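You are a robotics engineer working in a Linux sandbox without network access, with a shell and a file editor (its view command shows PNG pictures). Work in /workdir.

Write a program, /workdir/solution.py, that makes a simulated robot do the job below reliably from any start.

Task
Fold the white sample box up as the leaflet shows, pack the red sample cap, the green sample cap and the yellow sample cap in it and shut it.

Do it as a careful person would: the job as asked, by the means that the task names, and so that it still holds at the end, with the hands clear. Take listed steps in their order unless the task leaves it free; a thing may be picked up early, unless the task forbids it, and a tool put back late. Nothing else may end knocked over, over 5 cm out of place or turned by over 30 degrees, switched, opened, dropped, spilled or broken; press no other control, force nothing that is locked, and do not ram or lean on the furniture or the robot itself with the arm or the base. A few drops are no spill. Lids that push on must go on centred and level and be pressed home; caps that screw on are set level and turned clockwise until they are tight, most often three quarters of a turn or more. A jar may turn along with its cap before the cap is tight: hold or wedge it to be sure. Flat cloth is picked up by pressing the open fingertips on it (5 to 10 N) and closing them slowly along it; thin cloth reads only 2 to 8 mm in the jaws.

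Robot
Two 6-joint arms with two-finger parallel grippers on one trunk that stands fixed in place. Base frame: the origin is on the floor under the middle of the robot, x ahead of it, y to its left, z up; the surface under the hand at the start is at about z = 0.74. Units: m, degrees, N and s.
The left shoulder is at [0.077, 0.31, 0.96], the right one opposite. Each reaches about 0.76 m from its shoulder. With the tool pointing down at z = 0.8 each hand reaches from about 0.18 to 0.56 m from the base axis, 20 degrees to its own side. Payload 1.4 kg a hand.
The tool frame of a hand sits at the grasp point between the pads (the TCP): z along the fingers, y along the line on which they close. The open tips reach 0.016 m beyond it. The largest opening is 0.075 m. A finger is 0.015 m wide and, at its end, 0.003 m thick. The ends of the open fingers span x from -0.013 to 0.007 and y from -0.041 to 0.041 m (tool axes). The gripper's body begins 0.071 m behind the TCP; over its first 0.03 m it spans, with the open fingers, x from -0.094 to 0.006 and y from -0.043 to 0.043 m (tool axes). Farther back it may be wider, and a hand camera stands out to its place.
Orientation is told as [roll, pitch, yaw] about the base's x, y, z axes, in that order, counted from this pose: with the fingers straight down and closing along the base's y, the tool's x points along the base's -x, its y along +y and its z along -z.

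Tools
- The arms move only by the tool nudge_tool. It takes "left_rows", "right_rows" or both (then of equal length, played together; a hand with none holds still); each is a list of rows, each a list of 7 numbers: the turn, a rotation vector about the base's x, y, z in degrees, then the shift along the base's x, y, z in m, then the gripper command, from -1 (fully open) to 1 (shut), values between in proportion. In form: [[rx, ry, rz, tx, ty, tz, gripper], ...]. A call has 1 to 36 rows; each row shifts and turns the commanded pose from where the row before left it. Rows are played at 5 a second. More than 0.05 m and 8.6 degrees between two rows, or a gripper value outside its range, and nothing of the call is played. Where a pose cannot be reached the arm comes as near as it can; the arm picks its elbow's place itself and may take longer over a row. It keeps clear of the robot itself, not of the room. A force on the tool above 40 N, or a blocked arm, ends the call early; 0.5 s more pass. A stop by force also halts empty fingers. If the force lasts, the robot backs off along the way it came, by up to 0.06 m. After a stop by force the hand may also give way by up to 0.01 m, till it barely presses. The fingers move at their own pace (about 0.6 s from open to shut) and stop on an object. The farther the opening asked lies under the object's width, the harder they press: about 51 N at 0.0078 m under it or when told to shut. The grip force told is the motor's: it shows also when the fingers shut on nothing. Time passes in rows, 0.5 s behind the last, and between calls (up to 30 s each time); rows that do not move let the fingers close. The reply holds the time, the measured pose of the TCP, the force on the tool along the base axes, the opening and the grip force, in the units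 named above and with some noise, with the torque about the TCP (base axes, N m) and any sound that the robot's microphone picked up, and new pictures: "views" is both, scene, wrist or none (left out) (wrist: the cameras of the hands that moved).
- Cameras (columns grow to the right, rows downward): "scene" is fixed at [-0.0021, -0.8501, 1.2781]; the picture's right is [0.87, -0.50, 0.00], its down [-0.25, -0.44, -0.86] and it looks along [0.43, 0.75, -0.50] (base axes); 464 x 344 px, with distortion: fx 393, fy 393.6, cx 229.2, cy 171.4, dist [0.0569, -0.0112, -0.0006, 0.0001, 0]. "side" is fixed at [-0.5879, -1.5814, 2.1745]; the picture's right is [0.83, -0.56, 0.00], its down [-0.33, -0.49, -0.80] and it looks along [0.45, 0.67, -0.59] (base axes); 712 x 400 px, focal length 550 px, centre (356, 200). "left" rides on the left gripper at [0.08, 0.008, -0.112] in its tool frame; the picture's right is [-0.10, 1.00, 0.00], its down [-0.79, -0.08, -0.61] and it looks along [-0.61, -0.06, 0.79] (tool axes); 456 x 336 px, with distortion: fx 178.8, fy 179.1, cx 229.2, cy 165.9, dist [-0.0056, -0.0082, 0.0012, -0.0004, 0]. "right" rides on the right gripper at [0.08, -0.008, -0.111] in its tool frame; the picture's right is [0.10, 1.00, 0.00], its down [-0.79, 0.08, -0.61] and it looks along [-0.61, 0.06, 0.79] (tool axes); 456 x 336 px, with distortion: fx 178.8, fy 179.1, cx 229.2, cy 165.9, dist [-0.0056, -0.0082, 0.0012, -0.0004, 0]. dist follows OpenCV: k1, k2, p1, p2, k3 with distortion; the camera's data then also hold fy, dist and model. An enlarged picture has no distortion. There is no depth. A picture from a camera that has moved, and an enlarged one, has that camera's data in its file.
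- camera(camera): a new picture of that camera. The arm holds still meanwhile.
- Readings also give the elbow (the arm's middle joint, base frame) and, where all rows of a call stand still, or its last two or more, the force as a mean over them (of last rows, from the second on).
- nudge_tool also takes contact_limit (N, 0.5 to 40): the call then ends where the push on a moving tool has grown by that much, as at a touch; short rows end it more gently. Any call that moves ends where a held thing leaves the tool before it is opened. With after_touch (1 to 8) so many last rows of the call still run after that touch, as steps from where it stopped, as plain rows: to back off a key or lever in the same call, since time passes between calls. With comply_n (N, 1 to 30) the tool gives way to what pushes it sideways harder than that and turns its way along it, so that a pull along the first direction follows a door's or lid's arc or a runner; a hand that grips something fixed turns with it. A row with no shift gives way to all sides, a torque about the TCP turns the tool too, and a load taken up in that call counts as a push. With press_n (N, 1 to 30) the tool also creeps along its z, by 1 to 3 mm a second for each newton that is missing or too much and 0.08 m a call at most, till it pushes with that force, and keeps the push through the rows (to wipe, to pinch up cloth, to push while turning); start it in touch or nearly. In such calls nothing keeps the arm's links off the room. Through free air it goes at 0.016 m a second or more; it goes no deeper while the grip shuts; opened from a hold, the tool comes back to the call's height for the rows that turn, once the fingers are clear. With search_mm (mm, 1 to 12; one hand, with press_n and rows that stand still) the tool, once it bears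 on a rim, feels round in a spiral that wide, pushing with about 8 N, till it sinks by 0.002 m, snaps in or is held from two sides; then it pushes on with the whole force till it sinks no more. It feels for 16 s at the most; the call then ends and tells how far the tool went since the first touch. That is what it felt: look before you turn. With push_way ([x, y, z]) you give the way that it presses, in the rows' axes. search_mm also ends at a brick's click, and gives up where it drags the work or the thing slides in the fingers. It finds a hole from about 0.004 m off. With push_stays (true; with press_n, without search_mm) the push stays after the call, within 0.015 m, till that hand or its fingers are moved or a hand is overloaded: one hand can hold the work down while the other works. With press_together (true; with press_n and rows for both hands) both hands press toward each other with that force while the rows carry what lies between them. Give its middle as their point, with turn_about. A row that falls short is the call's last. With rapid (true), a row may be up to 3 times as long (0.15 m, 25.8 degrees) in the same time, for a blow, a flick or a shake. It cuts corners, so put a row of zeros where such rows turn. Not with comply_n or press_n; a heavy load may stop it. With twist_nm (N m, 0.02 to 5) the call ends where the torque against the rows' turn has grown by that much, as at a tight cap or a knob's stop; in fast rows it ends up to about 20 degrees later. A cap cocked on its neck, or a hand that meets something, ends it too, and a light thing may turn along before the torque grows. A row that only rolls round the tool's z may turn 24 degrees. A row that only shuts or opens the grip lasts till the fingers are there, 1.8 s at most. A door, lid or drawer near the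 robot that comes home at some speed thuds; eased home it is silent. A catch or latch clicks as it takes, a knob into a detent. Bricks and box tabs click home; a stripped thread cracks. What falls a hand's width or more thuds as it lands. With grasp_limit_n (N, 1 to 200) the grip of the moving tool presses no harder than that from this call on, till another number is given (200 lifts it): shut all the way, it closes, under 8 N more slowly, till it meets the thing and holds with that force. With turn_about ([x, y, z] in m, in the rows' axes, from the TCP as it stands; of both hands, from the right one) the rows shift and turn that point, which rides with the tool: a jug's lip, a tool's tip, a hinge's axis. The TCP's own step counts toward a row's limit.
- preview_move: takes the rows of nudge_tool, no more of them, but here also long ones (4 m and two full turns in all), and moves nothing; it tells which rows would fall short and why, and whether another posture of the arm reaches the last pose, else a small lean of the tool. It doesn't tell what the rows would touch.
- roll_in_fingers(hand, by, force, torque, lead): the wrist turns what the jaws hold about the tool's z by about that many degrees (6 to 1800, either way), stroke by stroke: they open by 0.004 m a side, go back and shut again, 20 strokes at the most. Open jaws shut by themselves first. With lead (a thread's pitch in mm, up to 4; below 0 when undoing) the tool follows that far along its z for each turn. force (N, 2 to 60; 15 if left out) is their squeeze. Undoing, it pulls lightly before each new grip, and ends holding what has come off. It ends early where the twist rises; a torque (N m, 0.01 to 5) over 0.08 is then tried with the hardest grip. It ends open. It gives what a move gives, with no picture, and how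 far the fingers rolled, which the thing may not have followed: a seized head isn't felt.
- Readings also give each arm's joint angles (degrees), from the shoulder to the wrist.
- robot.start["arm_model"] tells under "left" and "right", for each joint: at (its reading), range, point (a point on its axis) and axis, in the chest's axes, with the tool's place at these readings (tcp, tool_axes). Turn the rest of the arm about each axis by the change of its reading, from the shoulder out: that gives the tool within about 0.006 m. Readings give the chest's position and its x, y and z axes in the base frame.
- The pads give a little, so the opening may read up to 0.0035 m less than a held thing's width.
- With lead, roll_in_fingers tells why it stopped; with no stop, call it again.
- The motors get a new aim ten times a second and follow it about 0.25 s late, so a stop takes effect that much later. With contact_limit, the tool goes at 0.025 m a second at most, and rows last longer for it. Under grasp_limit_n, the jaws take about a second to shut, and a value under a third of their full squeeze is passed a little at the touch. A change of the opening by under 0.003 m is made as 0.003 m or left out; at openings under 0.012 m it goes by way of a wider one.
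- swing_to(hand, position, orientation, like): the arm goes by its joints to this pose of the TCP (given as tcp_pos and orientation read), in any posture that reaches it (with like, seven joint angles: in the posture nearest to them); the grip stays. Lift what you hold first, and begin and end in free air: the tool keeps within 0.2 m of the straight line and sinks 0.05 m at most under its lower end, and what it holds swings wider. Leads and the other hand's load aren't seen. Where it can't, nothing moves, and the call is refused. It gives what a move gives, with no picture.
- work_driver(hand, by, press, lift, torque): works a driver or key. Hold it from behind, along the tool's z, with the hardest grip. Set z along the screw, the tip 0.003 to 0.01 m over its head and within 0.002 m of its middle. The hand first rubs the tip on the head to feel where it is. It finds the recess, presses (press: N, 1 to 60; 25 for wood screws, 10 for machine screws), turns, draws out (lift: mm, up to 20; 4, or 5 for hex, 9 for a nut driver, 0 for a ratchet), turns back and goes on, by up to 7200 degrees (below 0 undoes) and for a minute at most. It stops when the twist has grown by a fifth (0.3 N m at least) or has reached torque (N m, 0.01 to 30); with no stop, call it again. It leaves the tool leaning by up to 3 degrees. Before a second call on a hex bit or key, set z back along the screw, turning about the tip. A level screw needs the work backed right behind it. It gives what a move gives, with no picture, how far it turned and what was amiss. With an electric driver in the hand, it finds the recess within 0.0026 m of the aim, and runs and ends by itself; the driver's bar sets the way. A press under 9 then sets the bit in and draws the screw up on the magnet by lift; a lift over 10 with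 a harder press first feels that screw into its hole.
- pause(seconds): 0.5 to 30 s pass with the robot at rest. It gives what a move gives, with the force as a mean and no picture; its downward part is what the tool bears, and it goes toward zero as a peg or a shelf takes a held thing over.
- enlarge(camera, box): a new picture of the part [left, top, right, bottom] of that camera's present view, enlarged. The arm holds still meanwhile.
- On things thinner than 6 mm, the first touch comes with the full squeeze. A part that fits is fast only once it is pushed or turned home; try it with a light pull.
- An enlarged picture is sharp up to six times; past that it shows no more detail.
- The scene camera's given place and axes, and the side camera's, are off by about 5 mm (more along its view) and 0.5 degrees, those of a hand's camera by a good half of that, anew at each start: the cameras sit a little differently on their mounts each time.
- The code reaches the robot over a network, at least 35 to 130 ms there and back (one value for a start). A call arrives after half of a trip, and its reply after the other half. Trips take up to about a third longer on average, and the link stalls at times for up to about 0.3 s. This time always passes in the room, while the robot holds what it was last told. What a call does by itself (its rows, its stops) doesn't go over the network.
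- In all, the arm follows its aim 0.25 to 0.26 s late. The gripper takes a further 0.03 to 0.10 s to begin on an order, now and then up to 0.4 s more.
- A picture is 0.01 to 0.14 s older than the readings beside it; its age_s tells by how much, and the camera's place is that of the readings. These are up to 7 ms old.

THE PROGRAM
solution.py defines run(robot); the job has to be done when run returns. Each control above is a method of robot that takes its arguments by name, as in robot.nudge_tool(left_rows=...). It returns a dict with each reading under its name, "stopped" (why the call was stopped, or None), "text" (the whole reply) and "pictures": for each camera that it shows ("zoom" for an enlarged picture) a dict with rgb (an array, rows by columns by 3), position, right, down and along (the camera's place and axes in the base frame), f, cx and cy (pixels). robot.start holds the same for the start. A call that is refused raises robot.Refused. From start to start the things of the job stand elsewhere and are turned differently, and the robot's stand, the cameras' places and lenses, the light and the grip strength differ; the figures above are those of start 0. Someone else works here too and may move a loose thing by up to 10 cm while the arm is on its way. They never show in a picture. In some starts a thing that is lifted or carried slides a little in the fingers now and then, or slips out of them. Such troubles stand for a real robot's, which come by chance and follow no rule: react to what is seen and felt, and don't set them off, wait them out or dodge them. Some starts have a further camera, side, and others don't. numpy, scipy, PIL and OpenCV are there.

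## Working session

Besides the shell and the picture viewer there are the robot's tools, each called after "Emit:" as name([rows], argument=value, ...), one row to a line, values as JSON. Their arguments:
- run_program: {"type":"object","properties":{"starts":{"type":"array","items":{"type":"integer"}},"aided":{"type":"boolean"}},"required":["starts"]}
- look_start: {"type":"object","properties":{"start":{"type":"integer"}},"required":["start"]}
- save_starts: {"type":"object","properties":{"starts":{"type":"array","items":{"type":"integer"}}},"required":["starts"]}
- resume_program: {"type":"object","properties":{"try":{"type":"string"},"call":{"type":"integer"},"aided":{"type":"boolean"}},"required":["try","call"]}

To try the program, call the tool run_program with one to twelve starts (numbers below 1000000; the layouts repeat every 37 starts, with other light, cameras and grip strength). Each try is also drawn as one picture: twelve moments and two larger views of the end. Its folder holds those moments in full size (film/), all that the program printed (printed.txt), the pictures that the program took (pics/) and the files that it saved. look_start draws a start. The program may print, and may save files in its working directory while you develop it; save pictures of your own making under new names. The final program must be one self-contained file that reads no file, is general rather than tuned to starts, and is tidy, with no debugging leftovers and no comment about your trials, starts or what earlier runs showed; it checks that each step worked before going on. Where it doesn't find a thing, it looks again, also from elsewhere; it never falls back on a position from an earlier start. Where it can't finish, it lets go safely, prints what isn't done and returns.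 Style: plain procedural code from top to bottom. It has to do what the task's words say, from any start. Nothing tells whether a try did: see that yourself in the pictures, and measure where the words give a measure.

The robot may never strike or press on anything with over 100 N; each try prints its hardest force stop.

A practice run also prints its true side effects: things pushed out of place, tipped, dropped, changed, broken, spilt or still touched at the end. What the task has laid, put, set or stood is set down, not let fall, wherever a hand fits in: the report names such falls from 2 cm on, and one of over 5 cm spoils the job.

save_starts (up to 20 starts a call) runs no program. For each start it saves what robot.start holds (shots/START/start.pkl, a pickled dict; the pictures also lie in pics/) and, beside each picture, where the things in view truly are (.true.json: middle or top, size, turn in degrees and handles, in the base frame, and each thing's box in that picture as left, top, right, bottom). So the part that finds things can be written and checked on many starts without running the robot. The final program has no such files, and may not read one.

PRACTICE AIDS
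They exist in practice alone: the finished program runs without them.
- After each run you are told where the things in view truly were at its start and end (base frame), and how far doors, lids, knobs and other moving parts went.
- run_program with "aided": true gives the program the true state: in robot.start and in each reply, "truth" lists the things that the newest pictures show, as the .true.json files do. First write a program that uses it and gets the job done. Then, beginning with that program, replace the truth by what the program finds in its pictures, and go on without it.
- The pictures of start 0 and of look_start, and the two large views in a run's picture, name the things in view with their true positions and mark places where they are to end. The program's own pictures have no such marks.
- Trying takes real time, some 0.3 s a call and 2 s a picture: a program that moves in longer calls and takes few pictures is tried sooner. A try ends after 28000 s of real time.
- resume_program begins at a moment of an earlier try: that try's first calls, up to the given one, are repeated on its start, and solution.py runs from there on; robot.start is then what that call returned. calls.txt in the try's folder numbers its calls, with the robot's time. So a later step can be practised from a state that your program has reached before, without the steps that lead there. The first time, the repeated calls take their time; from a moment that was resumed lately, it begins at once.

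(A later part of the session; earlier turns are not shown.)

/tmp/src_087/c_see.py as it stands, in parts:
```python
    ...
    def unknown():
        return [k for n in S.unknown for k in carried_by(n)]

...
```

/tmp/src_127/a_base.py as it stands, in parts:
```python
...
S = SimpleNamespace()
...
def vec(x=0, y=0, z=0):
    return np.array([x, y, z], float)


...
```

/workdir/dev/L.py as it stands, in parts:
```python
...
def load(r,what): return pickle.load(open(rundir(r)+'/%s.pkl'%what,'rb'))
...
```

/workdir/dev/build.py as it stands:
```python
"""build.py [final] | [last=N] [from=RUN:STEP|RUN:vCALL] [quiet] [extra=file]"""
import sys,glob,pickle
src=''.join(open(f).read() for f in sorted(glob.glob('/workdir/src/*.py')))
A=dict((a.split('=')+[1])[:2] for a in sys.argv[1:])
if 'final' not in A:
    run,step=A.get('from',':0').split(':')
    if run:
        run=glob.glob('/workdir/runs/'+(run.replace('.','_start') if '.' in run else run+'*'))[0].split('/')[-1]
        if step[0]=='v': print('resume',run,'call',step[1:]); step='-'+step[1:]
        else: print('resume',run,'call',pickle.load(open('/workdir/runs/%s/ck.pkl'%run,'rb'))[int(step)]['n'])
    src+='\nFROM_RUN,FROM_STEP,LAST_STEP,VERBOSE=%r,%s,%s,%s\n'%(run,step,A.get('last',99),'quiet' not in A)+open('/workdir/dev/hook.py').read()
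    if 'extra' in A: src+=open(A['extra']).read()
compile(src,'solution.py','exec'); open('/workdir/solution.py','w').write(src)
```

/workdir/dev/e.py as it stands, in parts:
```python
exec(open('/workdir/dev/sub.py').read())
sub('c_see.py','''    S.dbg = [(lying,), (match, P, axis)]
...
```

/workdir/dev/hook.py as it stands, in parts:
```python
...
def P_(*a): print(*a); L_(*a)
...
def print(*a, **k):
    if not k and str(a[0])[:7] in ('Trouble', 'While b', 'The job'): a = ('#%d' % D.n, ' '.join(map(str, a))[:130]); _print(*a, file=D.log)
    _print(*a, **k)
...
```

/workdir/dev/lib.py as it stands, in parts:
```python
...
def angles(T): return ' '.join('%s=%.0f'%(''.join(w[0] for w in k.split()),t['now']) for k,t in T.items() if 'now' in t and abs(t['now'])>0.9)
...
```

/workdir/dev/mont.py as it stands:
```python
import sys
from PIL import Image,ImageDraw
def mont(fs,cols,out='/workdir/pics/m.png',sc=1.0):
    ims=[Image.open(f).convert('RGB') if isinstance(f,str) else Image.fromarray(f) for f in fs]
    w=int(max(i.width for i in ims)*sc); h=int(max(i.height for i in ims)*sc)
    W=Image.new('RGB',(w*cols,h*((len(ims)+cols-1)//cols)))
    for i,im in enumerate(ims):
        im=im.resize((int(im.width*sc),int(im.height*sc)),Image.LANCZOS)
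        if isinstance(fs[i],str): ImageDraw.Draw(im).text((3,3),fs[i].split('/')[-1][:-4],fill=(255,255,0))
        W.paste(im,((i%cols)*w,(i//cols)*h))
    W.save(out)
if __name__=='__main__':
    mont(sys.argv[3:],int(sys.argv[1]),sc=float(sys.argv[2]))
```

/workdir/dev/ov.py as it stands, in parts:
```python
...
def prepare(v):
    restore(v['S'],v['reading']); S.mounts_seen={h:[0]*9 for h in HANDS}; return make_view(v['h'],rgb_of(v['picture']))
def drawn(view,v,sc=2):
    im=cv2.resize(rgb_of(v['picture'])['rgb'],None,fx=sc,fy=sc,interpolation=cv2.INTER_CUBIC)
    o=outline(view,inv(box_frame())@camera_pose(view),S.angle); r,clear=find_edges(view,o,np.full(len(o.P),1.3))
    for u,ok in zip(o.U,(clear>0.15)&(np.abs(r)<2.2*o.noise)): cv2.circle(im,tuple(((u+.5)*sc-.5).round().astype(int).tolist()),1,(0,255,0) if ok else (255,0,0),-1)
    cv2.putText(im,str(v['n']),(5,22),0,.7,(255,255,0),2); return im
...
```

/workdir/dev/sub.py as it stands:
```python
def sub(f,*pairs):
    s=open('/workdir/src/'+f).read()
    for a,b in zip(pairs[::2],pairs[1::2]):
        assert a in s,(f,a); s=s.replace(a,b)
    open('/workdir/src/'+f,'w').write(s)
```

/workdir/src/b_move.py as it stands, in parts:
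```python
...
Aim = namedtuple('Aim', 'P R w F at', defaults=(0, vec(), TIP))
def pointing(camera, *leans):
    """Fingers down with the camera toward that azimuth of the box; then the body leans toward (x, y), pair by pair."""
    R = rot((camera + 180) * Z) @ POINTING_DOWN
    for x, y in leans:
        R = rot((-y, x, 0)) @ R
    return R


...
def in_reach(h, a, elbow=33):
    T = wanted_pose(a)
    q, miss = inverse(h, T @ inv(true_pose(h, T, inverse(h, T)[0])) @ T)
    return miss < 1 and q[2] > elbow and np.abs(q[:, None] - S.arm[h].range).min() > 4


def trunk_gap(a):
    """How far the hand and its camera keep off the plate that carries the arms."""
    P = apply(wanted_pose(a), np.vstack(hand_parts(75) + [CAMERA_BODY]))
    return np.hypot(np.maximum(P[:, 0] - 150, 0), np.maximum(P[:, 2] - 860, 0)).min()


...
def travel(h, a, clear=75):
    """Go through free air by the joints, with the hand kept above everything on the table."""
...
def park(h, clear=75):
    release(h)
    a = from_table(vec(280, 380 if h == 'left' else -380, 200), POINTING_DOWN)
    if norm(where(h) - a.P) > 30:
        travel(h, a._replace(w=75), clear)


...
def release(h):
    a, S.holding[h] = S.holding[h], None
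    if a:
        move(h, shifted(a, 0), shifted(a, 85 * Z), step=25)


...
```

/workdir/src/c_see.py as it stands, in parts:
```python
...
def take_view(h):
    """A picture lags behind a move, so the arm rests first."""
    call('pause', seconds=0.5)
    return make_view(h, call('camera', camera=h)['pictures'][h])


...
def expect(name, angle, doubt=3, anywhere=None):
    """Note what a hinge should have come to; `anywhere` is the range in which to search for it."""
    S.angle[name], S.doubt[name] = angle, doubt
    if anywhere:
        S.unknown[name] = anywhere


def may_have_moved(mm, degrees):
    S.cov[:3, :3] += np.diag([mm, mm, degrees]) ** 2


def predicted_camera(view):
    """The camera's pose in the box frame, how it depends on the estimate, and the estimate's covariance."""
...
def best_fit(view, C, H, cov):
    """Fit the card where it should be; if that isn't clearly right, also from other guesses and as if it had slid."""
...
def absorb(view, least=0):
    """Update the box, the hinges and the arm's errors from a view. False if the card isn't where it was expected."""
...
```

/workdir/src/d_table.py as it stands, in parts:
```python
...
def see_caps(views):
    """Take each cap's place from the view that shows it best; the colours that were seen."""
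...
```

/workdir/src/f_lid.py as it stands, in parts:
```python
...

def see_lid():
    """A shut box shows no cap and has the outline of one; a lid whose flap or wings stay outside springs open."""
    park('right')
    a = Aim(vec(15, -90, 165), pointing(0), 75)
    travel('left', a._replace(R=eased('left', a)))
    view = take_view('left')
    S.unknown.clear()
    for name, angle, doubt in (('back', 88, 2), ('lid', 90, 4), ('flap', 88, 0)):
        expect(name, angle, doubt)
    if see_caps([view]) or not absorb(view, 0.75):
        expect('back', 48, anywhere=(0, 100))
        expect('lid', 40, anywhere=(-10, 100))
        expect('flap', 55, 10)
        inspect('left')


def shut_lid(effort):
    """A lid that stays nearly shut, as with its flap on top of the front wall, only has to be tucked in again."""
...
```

View /workdir/pics/m.png

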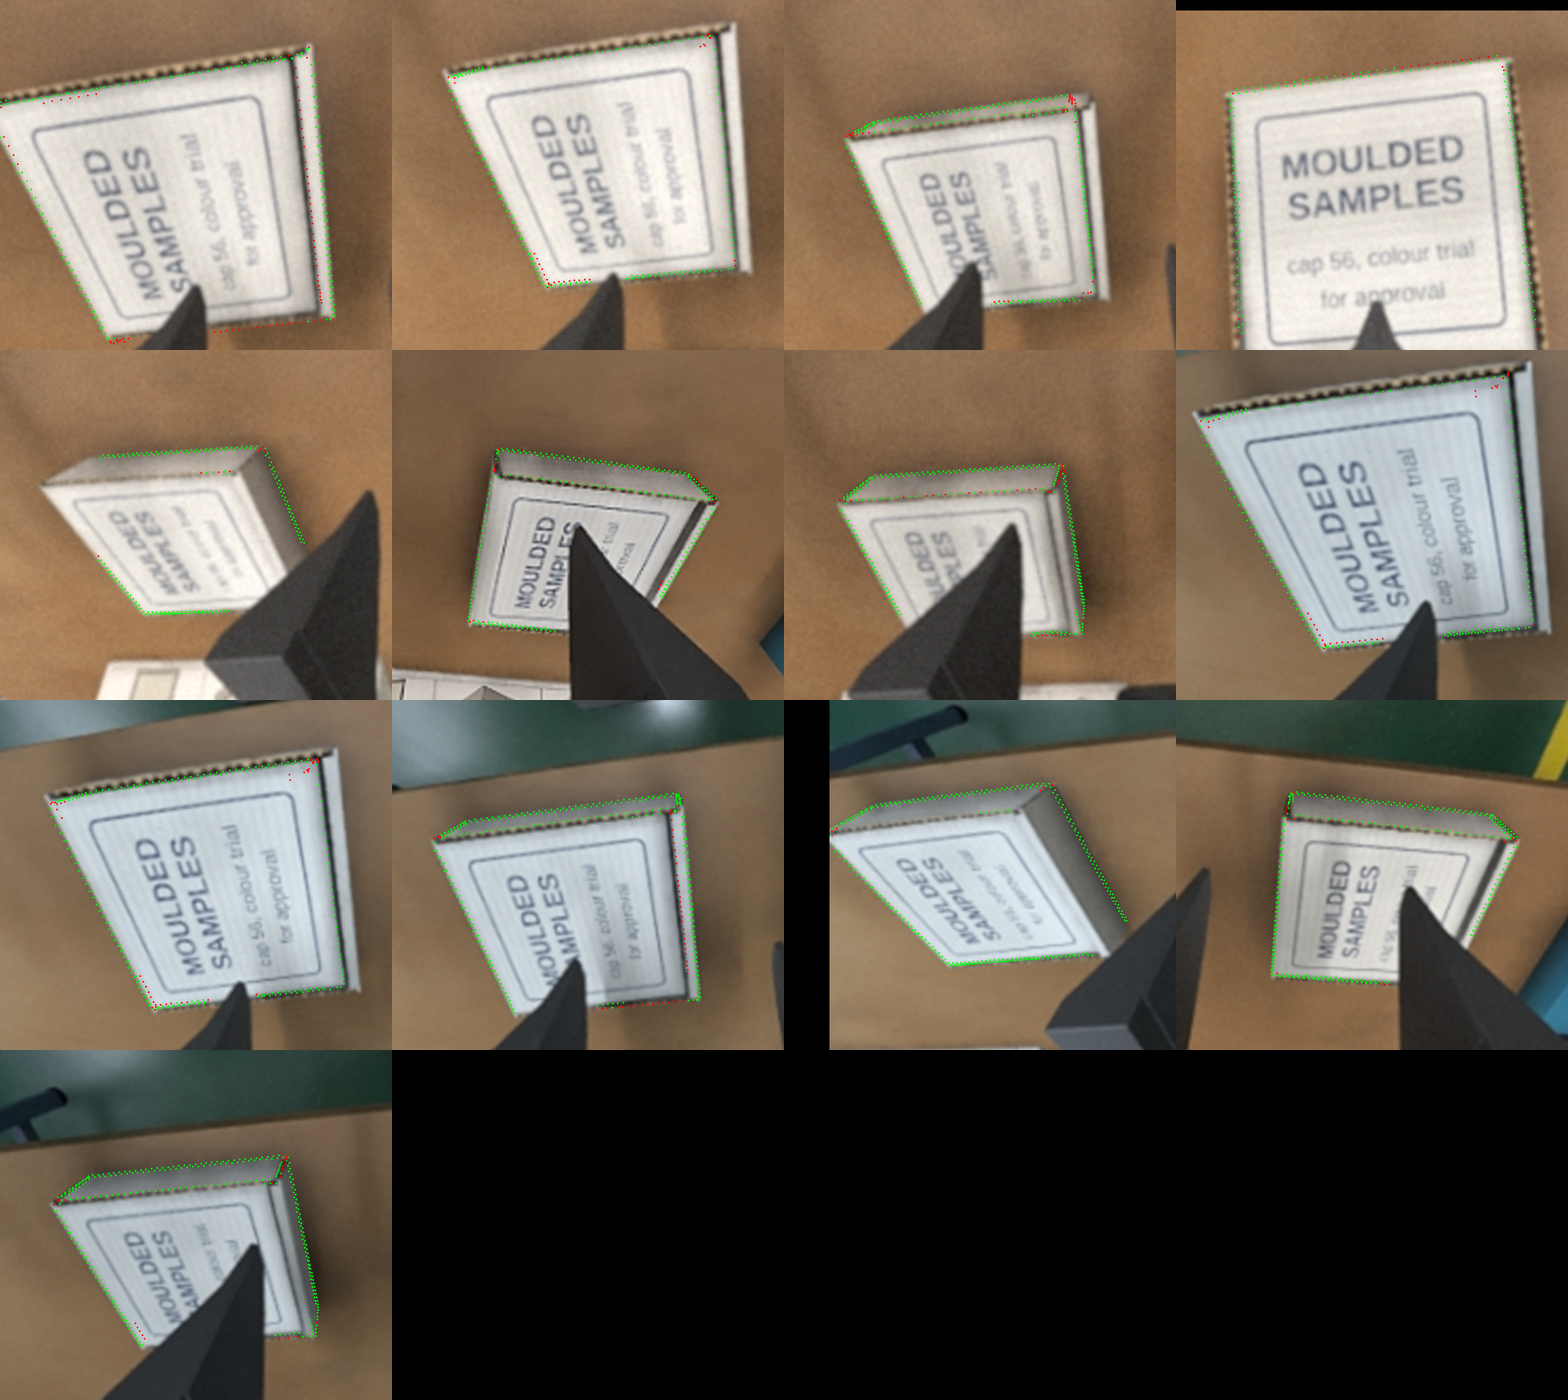

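```bash
cd /workdir; cat dev/x16.py; sed -n '1,/^def survey/p' src/d_table.py | head -60
```

```text
def do_job():
    see_lid()
    achieve('the lid is shut', lambda: known('back', 'lid') and lid_angle() > 175.5, shut_lid, tries=4)


# ---------------------------------------------------------------- the table, and moving things about on it

LEANS, FAR_LEANS = (-8, 0, 7, 13, 19, 25), (31, 37, 41, 44, 47, 50, 52, 54, 57, 60, 64, 68)


def overlook(h, y, far=False):
    a = from_table(vec(410, y, 190), pointing(180, (-22, 0))) if far else from_table(vec(270, y, 205), POINTING_DOWN)
    travel(h, a._replace(w=75))
    return take_view(h)


def find_box(views):
    """Fit the box where it was last known, or else wherever two views agree that it is."""
    may_have_moved(12, 4)
    before = S.estimate, S.cov, S.angle, S.doubt, S.unknown
    for first in [None] + views:
        S.estimate, S.cov, S.angle, S.doubt, S.unknown = [part.copy() for part in before]
        if (first is None or search(first)) and sum(absorb(view) for view in views if view is not first) > (first is None):
            return True
    S.estimate, S.cov, S.angle, S.doubt, S.unknown = before
    return False


def placed(polygons, B):
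    return draw([apply(B, P) for P in polygons], GRID[0, 0], GRID.shape[:2]) > 0


def near(point, mm):
    return norm(GRID - point[:2], axis=-1) < mm


def value_at(image, P):
    return sample(image, (P[..., :2] - GRID[0, 0])[..., ::-1] / CELL)


def distance_to(mask):
    return cv2.distanceTransform((mask == 0).astype(np.uint8), cv2.DIST_L2, 5) * CELL


def see_caps(views):
    """Take each cap's place from the view that shows it best; the colours that were seen."""
    seen = []
    for colour in COLOURS:
        middle, share = max((find_cap(view, colour) for view in views), key=lambda found: found[1])
        if share > 0.45:
            S.caps[colour] = middle
            seen.append(colour)
    return seen


def table_vote(view):
    """Where a view speaks for bare table, in shadow too, and where against it; the nearer a place, the more it counts."""
    brownish = view.warm > 0.45 * np.median(np.r_[view.warm[view.brown], 0.3])
    return from_above(view, brownish - 0.4) * norm(GRID - camera_pose(view)[:2, 3], axis=-1).clip(100) ** -4.


def survey():
```

```bash
cd /workdir; cat > dev/x18.py <<'E'
def CANDIDATES():
    return [Aim(vec(75, -75, 160), pointing(-45, (17, -17))),
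            Aim(vec(90, -45, 150), pointing(-25, (25, -12))),
            Aim(vec(110, -190, 170), pointing(0))]
def do_job():
    for a in CANDIDATES():
        P_(in_reach('left', a), trunk_gap(a))
        travel('left', a); take_view('left')
    if RETRY:
        S.unknown.clear(); expect('back', 85); expect('lid', 81); shut_lid(0)
        for a in CANDIDATES():
            travel('left', a); take_view('left')
RETRY = FROM_RUN == '128_start5'
E
python3 dev/build.py from=128.5:v675 extra=dev/x18.py
```

```text
resume 128_start5 call 675
```

Emit:
resume_program(try="128_start5", call=675, aided=true)

```text
start 5: the program ran to its end; ended at 1112 s after 48 calls; force stops 0; side effects: none; picture: runs/135_start5/film.png
truly, at the start (base frame, m): white sample box middle [0.454, -0.226, 0.741], turned -167.0 degrees; red sample cap middle [0.333, 0.023, 0.753], turned 113.0 degrees; white sample box inside top [0.454, -0.227, 0.743], turned -167.0 degrees; green sample cap middle [0.535, 0.13, 0.753], turned -151.0 degrees; yellow sample cap middle [0.464, 0.035, 0.753], turned 105.0 degrees; purple paste jar middle [0.335, 0.245, 0.759], turned -90.0 degrees; white sample box right front ear middle [0.319, -0.136, 0.741], turned to -0.0 degrees (shut 90.0, open 0.0); white sample box inner wall middle [0.415, -0.055, 0.741], turned to 0.0 degrees (shut 90.0, open 0.0); white sample box right side middle [0.344, -0.25, 0.741], turned to 0.0 degrees (shut 90.0, open 0.0); white sample box wall top middle [0.422, -0.083, 0.741], turned to -0.0 degrees (shut 90.0, open 0.0); white sample box front wall middle [0.428, -0.111, 0.741], turned to -0.0 degrees (shut 90.0, open 0.0); white sample box left front ear middle [0.537, -0.086, 0.741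], turned to -0.0 degrees (shut 90.0, open 0.0); white sample box right back ear middle [0.37, -0.364, 0.741], turned to 0.0 degrees (shut 90.0, open 0.0); white paste jar middle [0.335, 0.415, 0.759], turned -90.0 degrees; white sample box back wall middle [0.48, -0.34, 0.741], turned to -0.0 degrees (shut 90.0, open 0.0); teal box middle [0.52, 0.33, 0.767], turned -90.0 degrees
truly, at the end (base frame, m): purple paste jar middle [0.335, 0.245, 0.759], turned -90.0 degrees; white sample box wall top middle [0.396, 0.12, 0.793], turned to 82.9 degrees (shut 90.0, open 0.0); white sample box front wall middle [0.396, 0.123, 0.767], turned to 89.5 degrees (shut 90.0, open 0.0); white sample box lid flap middle [0.396, 0.112, 0.773], turned to 87.5 degrees (shut 90.0, open 0.0); white sample box inner wall middle [0.396, 0.116, 0.768], turned to 96.3 degrees (shut 90.0, open 0.0); white sample box right lid wing middle [0.314, 0.029, 0.773], turned to 92.3 degrees (shut 90.0, open 0.0); white sample box right side middle [0.309, 0.033, 0.767], turned to 90.2 degrees (shut 90.0, open 0.0); white sample box lid middle [0.395, 0.024, 0.793], turned to 92.1 degrees (shut 90.0, open 0.0); white paste jar middle [0.335, 0.415, 0.759], turned -90.0 degrees; white sample box left side middle [0.482, 0.031, 0.767], turned to 90.2 degrees (shut 90.0, open 0.0); white sample box back wall middle [0.394, -0.061, 0.767], turned to 87.5 degrees (shut 90.0, open 0.0); teal box middle [0.524, 0.34, 0.767], turned -93.0 degrees
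truly, parts that move: white sample box right front ear turns from 90 (shut) to 0 (open) degrees: -0 at the start, -0 to 89.6 on the way, 89.6 at the end; white sample box inner wall turns from 90 (shut) to 0 (open) degrees: 0 at the start, 0 to 96.3 on the way, 96.3 at the end; white sample box right side turns from 90 (shut) to 0 (open) degrees: 0 at the start, 0 to 90.2 on the way, 90.2 at the end; white sample box wall top turns from 90 (shut) to 0 (open) degrees: -0 at the start, -0 to 82.9 on the way, 82.9 at the end; white sample box front wall turns from 90 (shut) to 0 (open) degrees: -0 at the start, -0 to 89.5 on the way, 89.5 at the end; white sample box left front ear turns from 90 (shut) to 0 (open) degrees: -0 at the start, -0 to -0 on the way, -0 at the end; white sample box right back ear turns from 90 (shut) to 0 (open) degrees: 0 at the start, 0 to 89.5 on the way, 89.5 at the end; white sample box back wall turns from 90 (shut) to 0 (open) degrees: -0 at the start, -0 to 87.5 on the way, 87.5 at the end
True 114.6895526932607
True 86.40672327355543
True 134.39299900542935
The box is folded, packed and shut.
calls 723 clock 1111.6
```

```bash
cd /workdir; python3 dev/build.py from=128.34:v865 extra=dev/x18.py
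```

```text
resume 128_start34 call 865
```

Emit:
resume_program(try="128_start34", call=865, aided=true)

```text
start 34: the program ran to its end; ended at 1392 s after 13 calls; force stops 0; side effects: none; picture: runs/136_start34/film.png
truly, at the start (base frame, m): white sample box middle [0.333, -0.141, 0.741], turned 148.0 degrees; red sample cap middle [0.284, 0.113, 0.753], turned -127.0 degrees; white sample box inside top [0.332, -0.143, 0.743], turned 148.0 degrees; green sample cap middle [0.428, 0.134, 0.753], turned -1.0 degrees; yellow sample cap middle [0.525, 0.158, 0.753], turned -4.0 degrees; white sample box left side middle [0.429, -0.2, 0.741], turned to -0.0 degrees (shut 90.0, open 0.0); white sample box back wall middle [0.272, -0.241, 0.741], turned to -0.0 degrees (shut 90.0, open 0.0); white sample box left back ear middle [0.368, -0.299, 0.741], turned to 0.0 degrees (shut 90.0, open 0.0); white sample box right side middle [0.238, -0.083, 0.741], turned to 0.0 degrees (shut 90.0, open 0.0); white sample box front wall middle [0.395, -0.041, 0.741], turned to -0.0 degrees (shut 90.0, open 0.0); white sample box left front ear middle [0.49, -0.1, 0.741], turned to -0.0 degrees (shut 90.0, open 0.0); white sample box right back ear middle [0.177, -0.182, 0.741], turned to 0.0 degrees (shut 90.0, open 0.0); white sample box wall top middle [0.41, -0.017, 0.741], turned to -0.0 degrees (shut 90.0, open 0.0); white sample box right front ear middle [0.299, 0.017, 0.741], turned to -0.0 degrees (shut 90.0, open 0.0); white sample box lid middle [0.213, -0.337, 0.741], turned to -0.0 degrees (shut 90.0, open 0.0); white sample box inner wall middle [0.425, 0.008, 0.741], turned to -0.0 degrees (shut 90.0, open 0.0)
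truly, at the end (base frame, m): white sample box middle [0.4, 0.043, 0.741], turned 175.0 degrees; red sample cap middle [0.396, -0.001, 0.756], turned -179.0 degrees; white sample box inside top [0.4, 0.041, 0.743], turned 175.0 degrees; green sample cap middle [0.432, 0.068, 0.772], turned 142.0 degrees; yellow sample cap middle [0.367, 0.065, 0.756], turned -16.0 degrees; purple paste jar middle [0.235, 0.295, 0.759], turned -90.0 degrees; white sample box wall top middle [0.409, 0.131, 0.793], turned to 81.3 degrees (shut 90.0, open 0.0); white sample box front wall middle [0.409, 0.134, 0.767], turned to 89.5 degrees (shut 90.0, open 0.0); white sample box inner wall middle [0.408, 0.127, 0.768], turned to 97.8 degrees (shut 90.0, open 0.0); white sample box right side middle [0.314, 0.051, 0.767], turned to 88.7 degrees (shut 90.0, open 0.0); teal box middle [0.42, 0.38, 0.767], turned -90.0 degrees; white sample box lid flap middle [0.393, -0.044, 0.961], turned to 55.8 degrees (shut 90.0, open 0.0); white sample box right lid wing middle [0.289, -0.058, 0.868], turned to 12.9 degrees (shut 90.0, open 0.0); white paste jar middle [0.235, 0.465, 0.759], turned -90.0 degrees; white sample box left side middle [0.487, 0.035, 0.767], turned to 90.1 degrees (shut 90.0, open 0.0); white sample box right back ear middle [0.334, -0.037, 0.768], turned to 94.2 degrees (shut 90.0, open 0.0)
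truly, parts that move: white sample box left side turns from 90 (shut) to 0 (open) degrees: -0 at the start, -0 to 90.2 on the way, 90.1 at the end; white sample box back wall turns from 90 (shut) to 0 (open) degrees: -0 at the start, -2.1 to 91 on the way, 48.2 at the end; white sample box left back ear turns from 90 (shut) to 0 (open) degrees: 0 at the start, 0 to 105.3 on the way, 87.1 at the end; white sample box right side turns from 90 (shut) to 0 (open) degrees: 0 at the start, 0 to 90.2 on the way, 88.7 at the end; white sample box front wall turns from 90 (shut) to 0 (open) degrees: -0 at the start, -0 to 90.5 on the way, 89.5 at the end; white sample box left front ear turns from 90 (shut) to 0 (open) degrees: -0 at the start, -0 to 90.1 on the way, 89.6 at the end; white sample box right back ear turns from 90 (shut) to 0 (open) degrees: 0 at the start, 0 to 105.8 on the way, 94.2 at the end; white sample box wall top turns from 90 (shut) to 0 (open) degrees: -0 at the start, -0 to 81.3 on the way, 81.3 at the end
True 124.59934512826882
True 87.07830579919899
True 155.52221142153456
The box is folded, packed and shut.
calls 878 clock 1391.5
```

```bash
cd /workdir; python3 dev/build.py from=110.11:v687 extra=dev/x18.py
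```

```text
resume 110_start11 call 687
```

Emit:
resume_program(try="110_start11", call=687, aided=true)

```text
start 11: the program ran to its end; ended at 1099 s after 13 calls; force stops 0; side effects: none; picture: runs/137_start11/film.png
truly, at the start (base frame, m): white sample box middle [0.484, -0.158, 0.741], turned -157.0 degrees; red sample cap middle [0.483, 0.157, 0.753], turned -175.0 degrees; white sample box inside top [0.485, -0.159, 0.743], turned -157.0 degrees; green sample cap middle [0.437, 0.251, 0.753], turned -176.0 degrees; yellow sample cap middle [0.593, 0.143, 0.753], turned 74.0 degrees; white paste jar middle [0.385, 0.515, 0.759], turned -90.0 degrees; purple paste jar middle [0.385, 0.345, 0.759], turned -90.0 degrees; white sample box right front ear middle [0.335, -0.094, 0.741], turned to -0.0 degrees (shut 90.0, open 0.0); white sample box inner wall middle [0.415, 0.003, 0.741], turned to 0.0 degrees (shut 90.0, open 0.0); white sample box wall top middle [0.426, -0.023, 0.741], turned to -0.0 degrees (shut 90.0, open 0.0); white sample box right side middle [0.381, -0.202, 0.741], turned to 0.0 degrees (shut 90.0, open 0.0); white sample box front wall middle [0.438, -0.05, 0.741], turned to -0.0 degrees (shut 90.0, open 0.0); teal box middle [0.57, 0.43, 0.767], turned -90.0 degrees; white sample box right back ear middle [0.428, -0.309, 0.741], turned to 0.0 degrees (shut 90.0, open 0.0); white sample box left front ear middle [0.54, -0.005, 0.741], turned to -0.0 degrees (shut 90.0, open 0.0); white sample box left side middle [0.587, -0.113, 0.741], turned to 0.0 degrees (shut 90.0, open 0.0)
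truly, at the end (base frame, m): white sample box middle [0.409, 0.045, 0.741], turned 180.0 degrees; red sample cap middle [0.406, 0.002, 0.756], turned 118.0 degrees; white sample box inside top [0.409, 0.043, 0.743], turned 180.0 degrees; green sample cap middle [0.441, 0.063, 0.756], turned 36.0 degrees; yellow sample cap middle [0.367, 0.066, 0.756], turned 88.0 degrees; white sample box right front ear middle [0.353, 0.134, 0.766], turned to 89.6 degrees (shut 90.0, open 0.0); white sample box wall top middle [0.409, 0.133, 0.793], turned to 82.4 degrees (shut 90.0, open 0.0); white sample box front wall middle [0.409, 0.137, 0.767], turned to 89.5 degrees (shut 90.0, open 0.0); white sample box inner wall middle [0.409, 0.13, 0.768], turned to 96.8 degrees (shut 90.0, open 0.0); white sample box lid flap middle [0.409, 0.125, 0.77], turned to 87.0 degrees (shut 90.0, open 0.0); purple paste jar middle [0.385, 0.345, 0.759], turned -90.0 degrees; white sample box right side middle [0.323, 0.046, 0.767], turned to 91.2 degrees (shut 90.0, open 0.0); white sample box right lid wing middle [0.33, 0.042, 0.772], turned to 100.4 degrees (shut 90.0, open 0.0); white sample box left front ear middle [0.466, 0.133, 0.767], turned to 89.6 degrees (shut 90.0, open 0.0); white sample box lid middle [0.409, 0.038, 0.792], turned to 92.8 degrees (shut 90.0, open 0.0); white sample box left lid wing middle [0.489, 0.041, 0.772], turned to 95.5 degrees (shut 90.0, open 0.0)
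truly, parts that move: white sample box right front ear turns from 90 (shut) to 0 (open) degrees: -0 at the start, -78.4 to 172 on the way, 89.6 at the end; white sample box inner wall turns from 90 (shut) to 0 (open) degrees: 0 at the start, -0.1 to 114.5 on the way, 96.8 at the end; white sample box wall top turns from 90 (shut) to 0 (open) degrees: -0 at the start, -0 to 92.4 on the way, 82.4 at the end; white sample box right side turns from 90 (shut) to 0 (open) degrees: 0 at the start, -0.7 to 161 on the way, 91.2 at the end; white sample box front wall turns from 90 (shut) to 0 (open) degrees: -0 at the start, -0.1 to 90.8 on the way, 89.5 at the end; white sample box right back ear turns from 90 (shut) to 0 (open) degrees: 0 at the start, -78.4 to 172 on the way, 91.5 at the end; white sample box left front ear turns from 90 (shut) to 0 (open) degrees: -0 at the start, -78.9 to 172 on the way, 89.6 at the end; white sample box left side turns from 90 (shut) to 0 (open) degrees: 0 at the start, 0 to 161.2 on the way, 90.2 at the end
True 125.09327946356822
True 90.31402202165854
True 155.26517524308235
The box is folded, packed and shut.
calls 700 clock 1099.2
```

```bash
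cd /workdir; cat > dev/ov3.py <<'E'
exec(open('/workdir/dev/ov.py').read().split("if __name__")[0])
out=[]
for r in sys.argv[1:]:
  for v in load(r,'views'):
    if 'see_lid' in v['stack']: continue
    T=v['truth'] or {}; res=[]; best=None
    for back,lid in ((88,92),(85,81)):
        view=prepare(v); S.unknown.clear(); S.__dict__.setdefault('unchecked',set()); may_have_moved(10,2)
        for name, angle, doubt in (('back', back, 2), ('lid', lid, 4), ('flap', 88, 0)): expect(name, angle, doubt)
        C,H,x,cov=predicted_camera(view); f=best_fit(view,C,H,cov); ok=absorb(view)
        res.append('%d/%.2f sc%.0f %.0f+%.0f'%(f.hits,f.share,f.score,f.angles['back'],f.angles['lid']))
        if best is None or f.score>best[0]:
            im=drawn(view,v,2); best=(f.score,im)
    print(r,v['n'],'true',T.get('bw',{}).get('now'),T.get('l',{}).get('now'),see_caps([view]),' | '.join(res)); out.append(best[1][:520,100:800])
mont(out,3,sc=0.66)
E
python3 dev/ov3.py 135 136 137
```

```text
135 678 true 86.3 79.7 [] 344/0.94 sc311 86+80 | 344/0.94 sc321 86+80
135 681 true 86.3 79.7 [] 333/0.93 sc283 84+82 | 330/0.91 sc296 84+82
135 684 true 86.3 79.7 [] 296/0.91 sc248 86+84 | 302/0.93 sc275 86+81
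135 713 true 87.5 92.1 [] 334/0.96 sc319 87+92 | 331/0.96 sc306 87+92
135 716 true 87.5 92.1 [] 311/0.94 sc290 87+92 | 305/0.92 sc264 87+92
135 719 true 87.5 92.1 [] 345/0.96 sc328 87+91 | 345/0.96 sc322 87+91
136 868 true 48.2 48.2 ['red', 'yellow'] 294/0.82 sc225 88+91 | 293/0.82 sc217 87+91
136 871 true 48.2 48.2 ['red', 'yellow'] 211/0.68 sc109 89+91 | 215/0.69 sc95 88+90
136 874 true None None ['red', 'yellow'] 256/0.72 sc150 88+91 | 253/0.71 sc136 87+90
137 690 true None 92.8 [] 348/0.96 sc331 87+93 | 351/0.97 sc327 87+93
137 693 true 87.7 92.8 [] 334/0.91 sc287 87+93 | 317/0.89 sc255 86+93
137 696 true None 92.8 [] 351/0.95 sc329 87+92 | 344/0.95 sc313 87+92
```

View /workdir/pics/m.png

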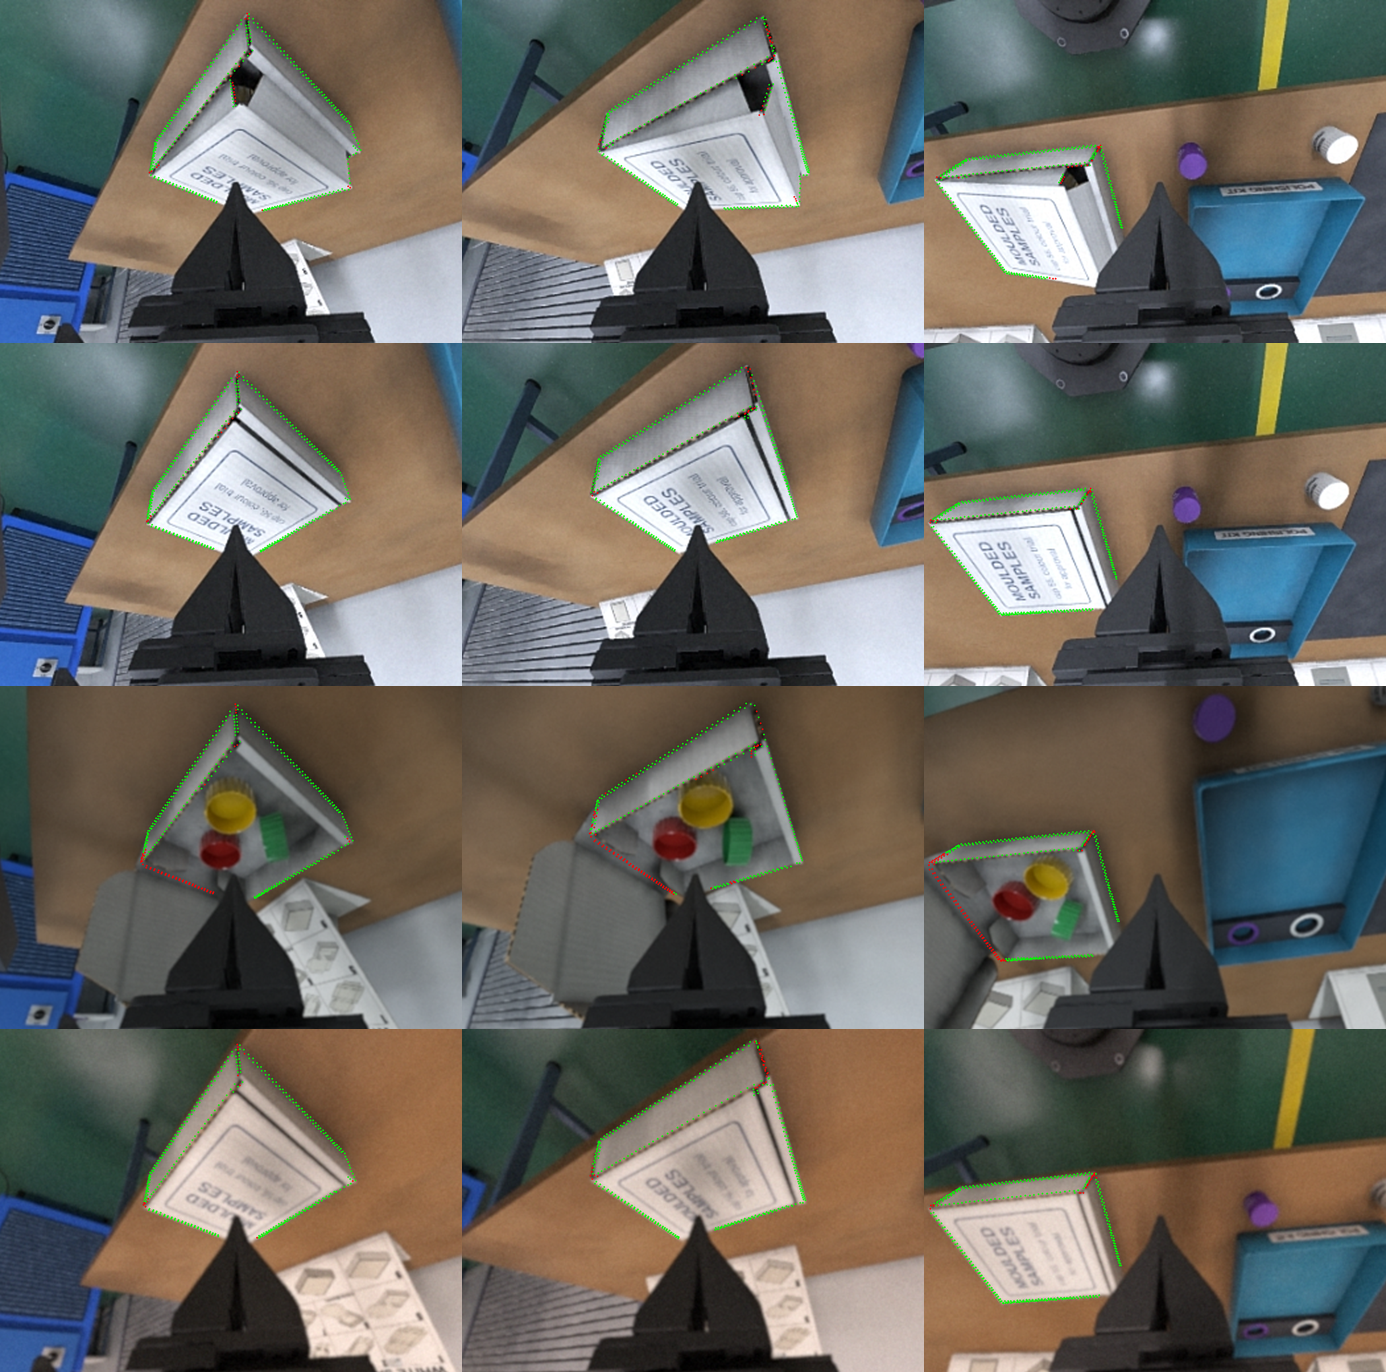

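```bash
cd /workdir; cp -r src /tmp/src_134; cat > /tmp/ed.py <<'E'
exec(open('/workdir/dev/sub.py').read())
s=open('/workdir/src/f_lid.py').read()
i=s.index('def see_lid():')
s=s[:i]+'''def expect_open_lid():
    expect('back', 48, anywhere=(0, 100))
    expect('lid', 40, anywhere=(-10, 100))
    expect('flap', 55, 10)


def see_lid():
    """A box that is shut, or nearly, shows no cap and has the outline of one. Otherwise its lid has sprung open."""
    park('right')
    release('left')
    S.unknown.clear()
    for name, angle, doubt in (('back', 88, 2), ('lid', 90, 4), ('flap', 88, 0)):
        expect(name, angle, doubt)
    views, seen = [], False
    try:
        for a in (Aim(vec(75, -75, 160), pointing(-45, (17, -17))), Aim(vec(110, -190, 170), pointing(0))):
            if not seen:
                travel('left', a)
                views.append(take_view('left'))
                seen = not see_caps(views) and absorb(views[-1], 0.85)
    finally:
        if not seen:
            expect_open_lid()
    for view in views * (not seen):
        absorb(view)
'''
open('/workdir/src/f_lid.py.new','w').write(s)
E
grep -n "def known" -A4 src/*.py; grep -n "def go_to" -A22 src/e_fold.py
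```

```text
src/e_fold.py:9:def known(*names):
src/e_fold.py-10-    return not any(n in S.unknown for n in names)
src/e_fold.py-11-
src/e_fold.py-12-
src/e_fold.py-13-def folded(name, least):
333:def go_to(spot, mm, degrees, suits=lambda: True):
334-    """See to it that the box is at a spot, with no cap where the hands work."""
335-    if not front_locked():
336-        for colour in caps_in_the_way():
337-            put_aside(colour)
338-    for force in (7, 9, 12, 14, 0):
339-        if is_at(spot, mm, degrees) and suits():
340-            return
341-        if force and front_locked():
342-            carry(spot)
343-        elif force:
344-            for goal in stations(spot)[1:]:
345-                drag(goal, force)
346-    raise Mishap('the box did not get to its place')
```

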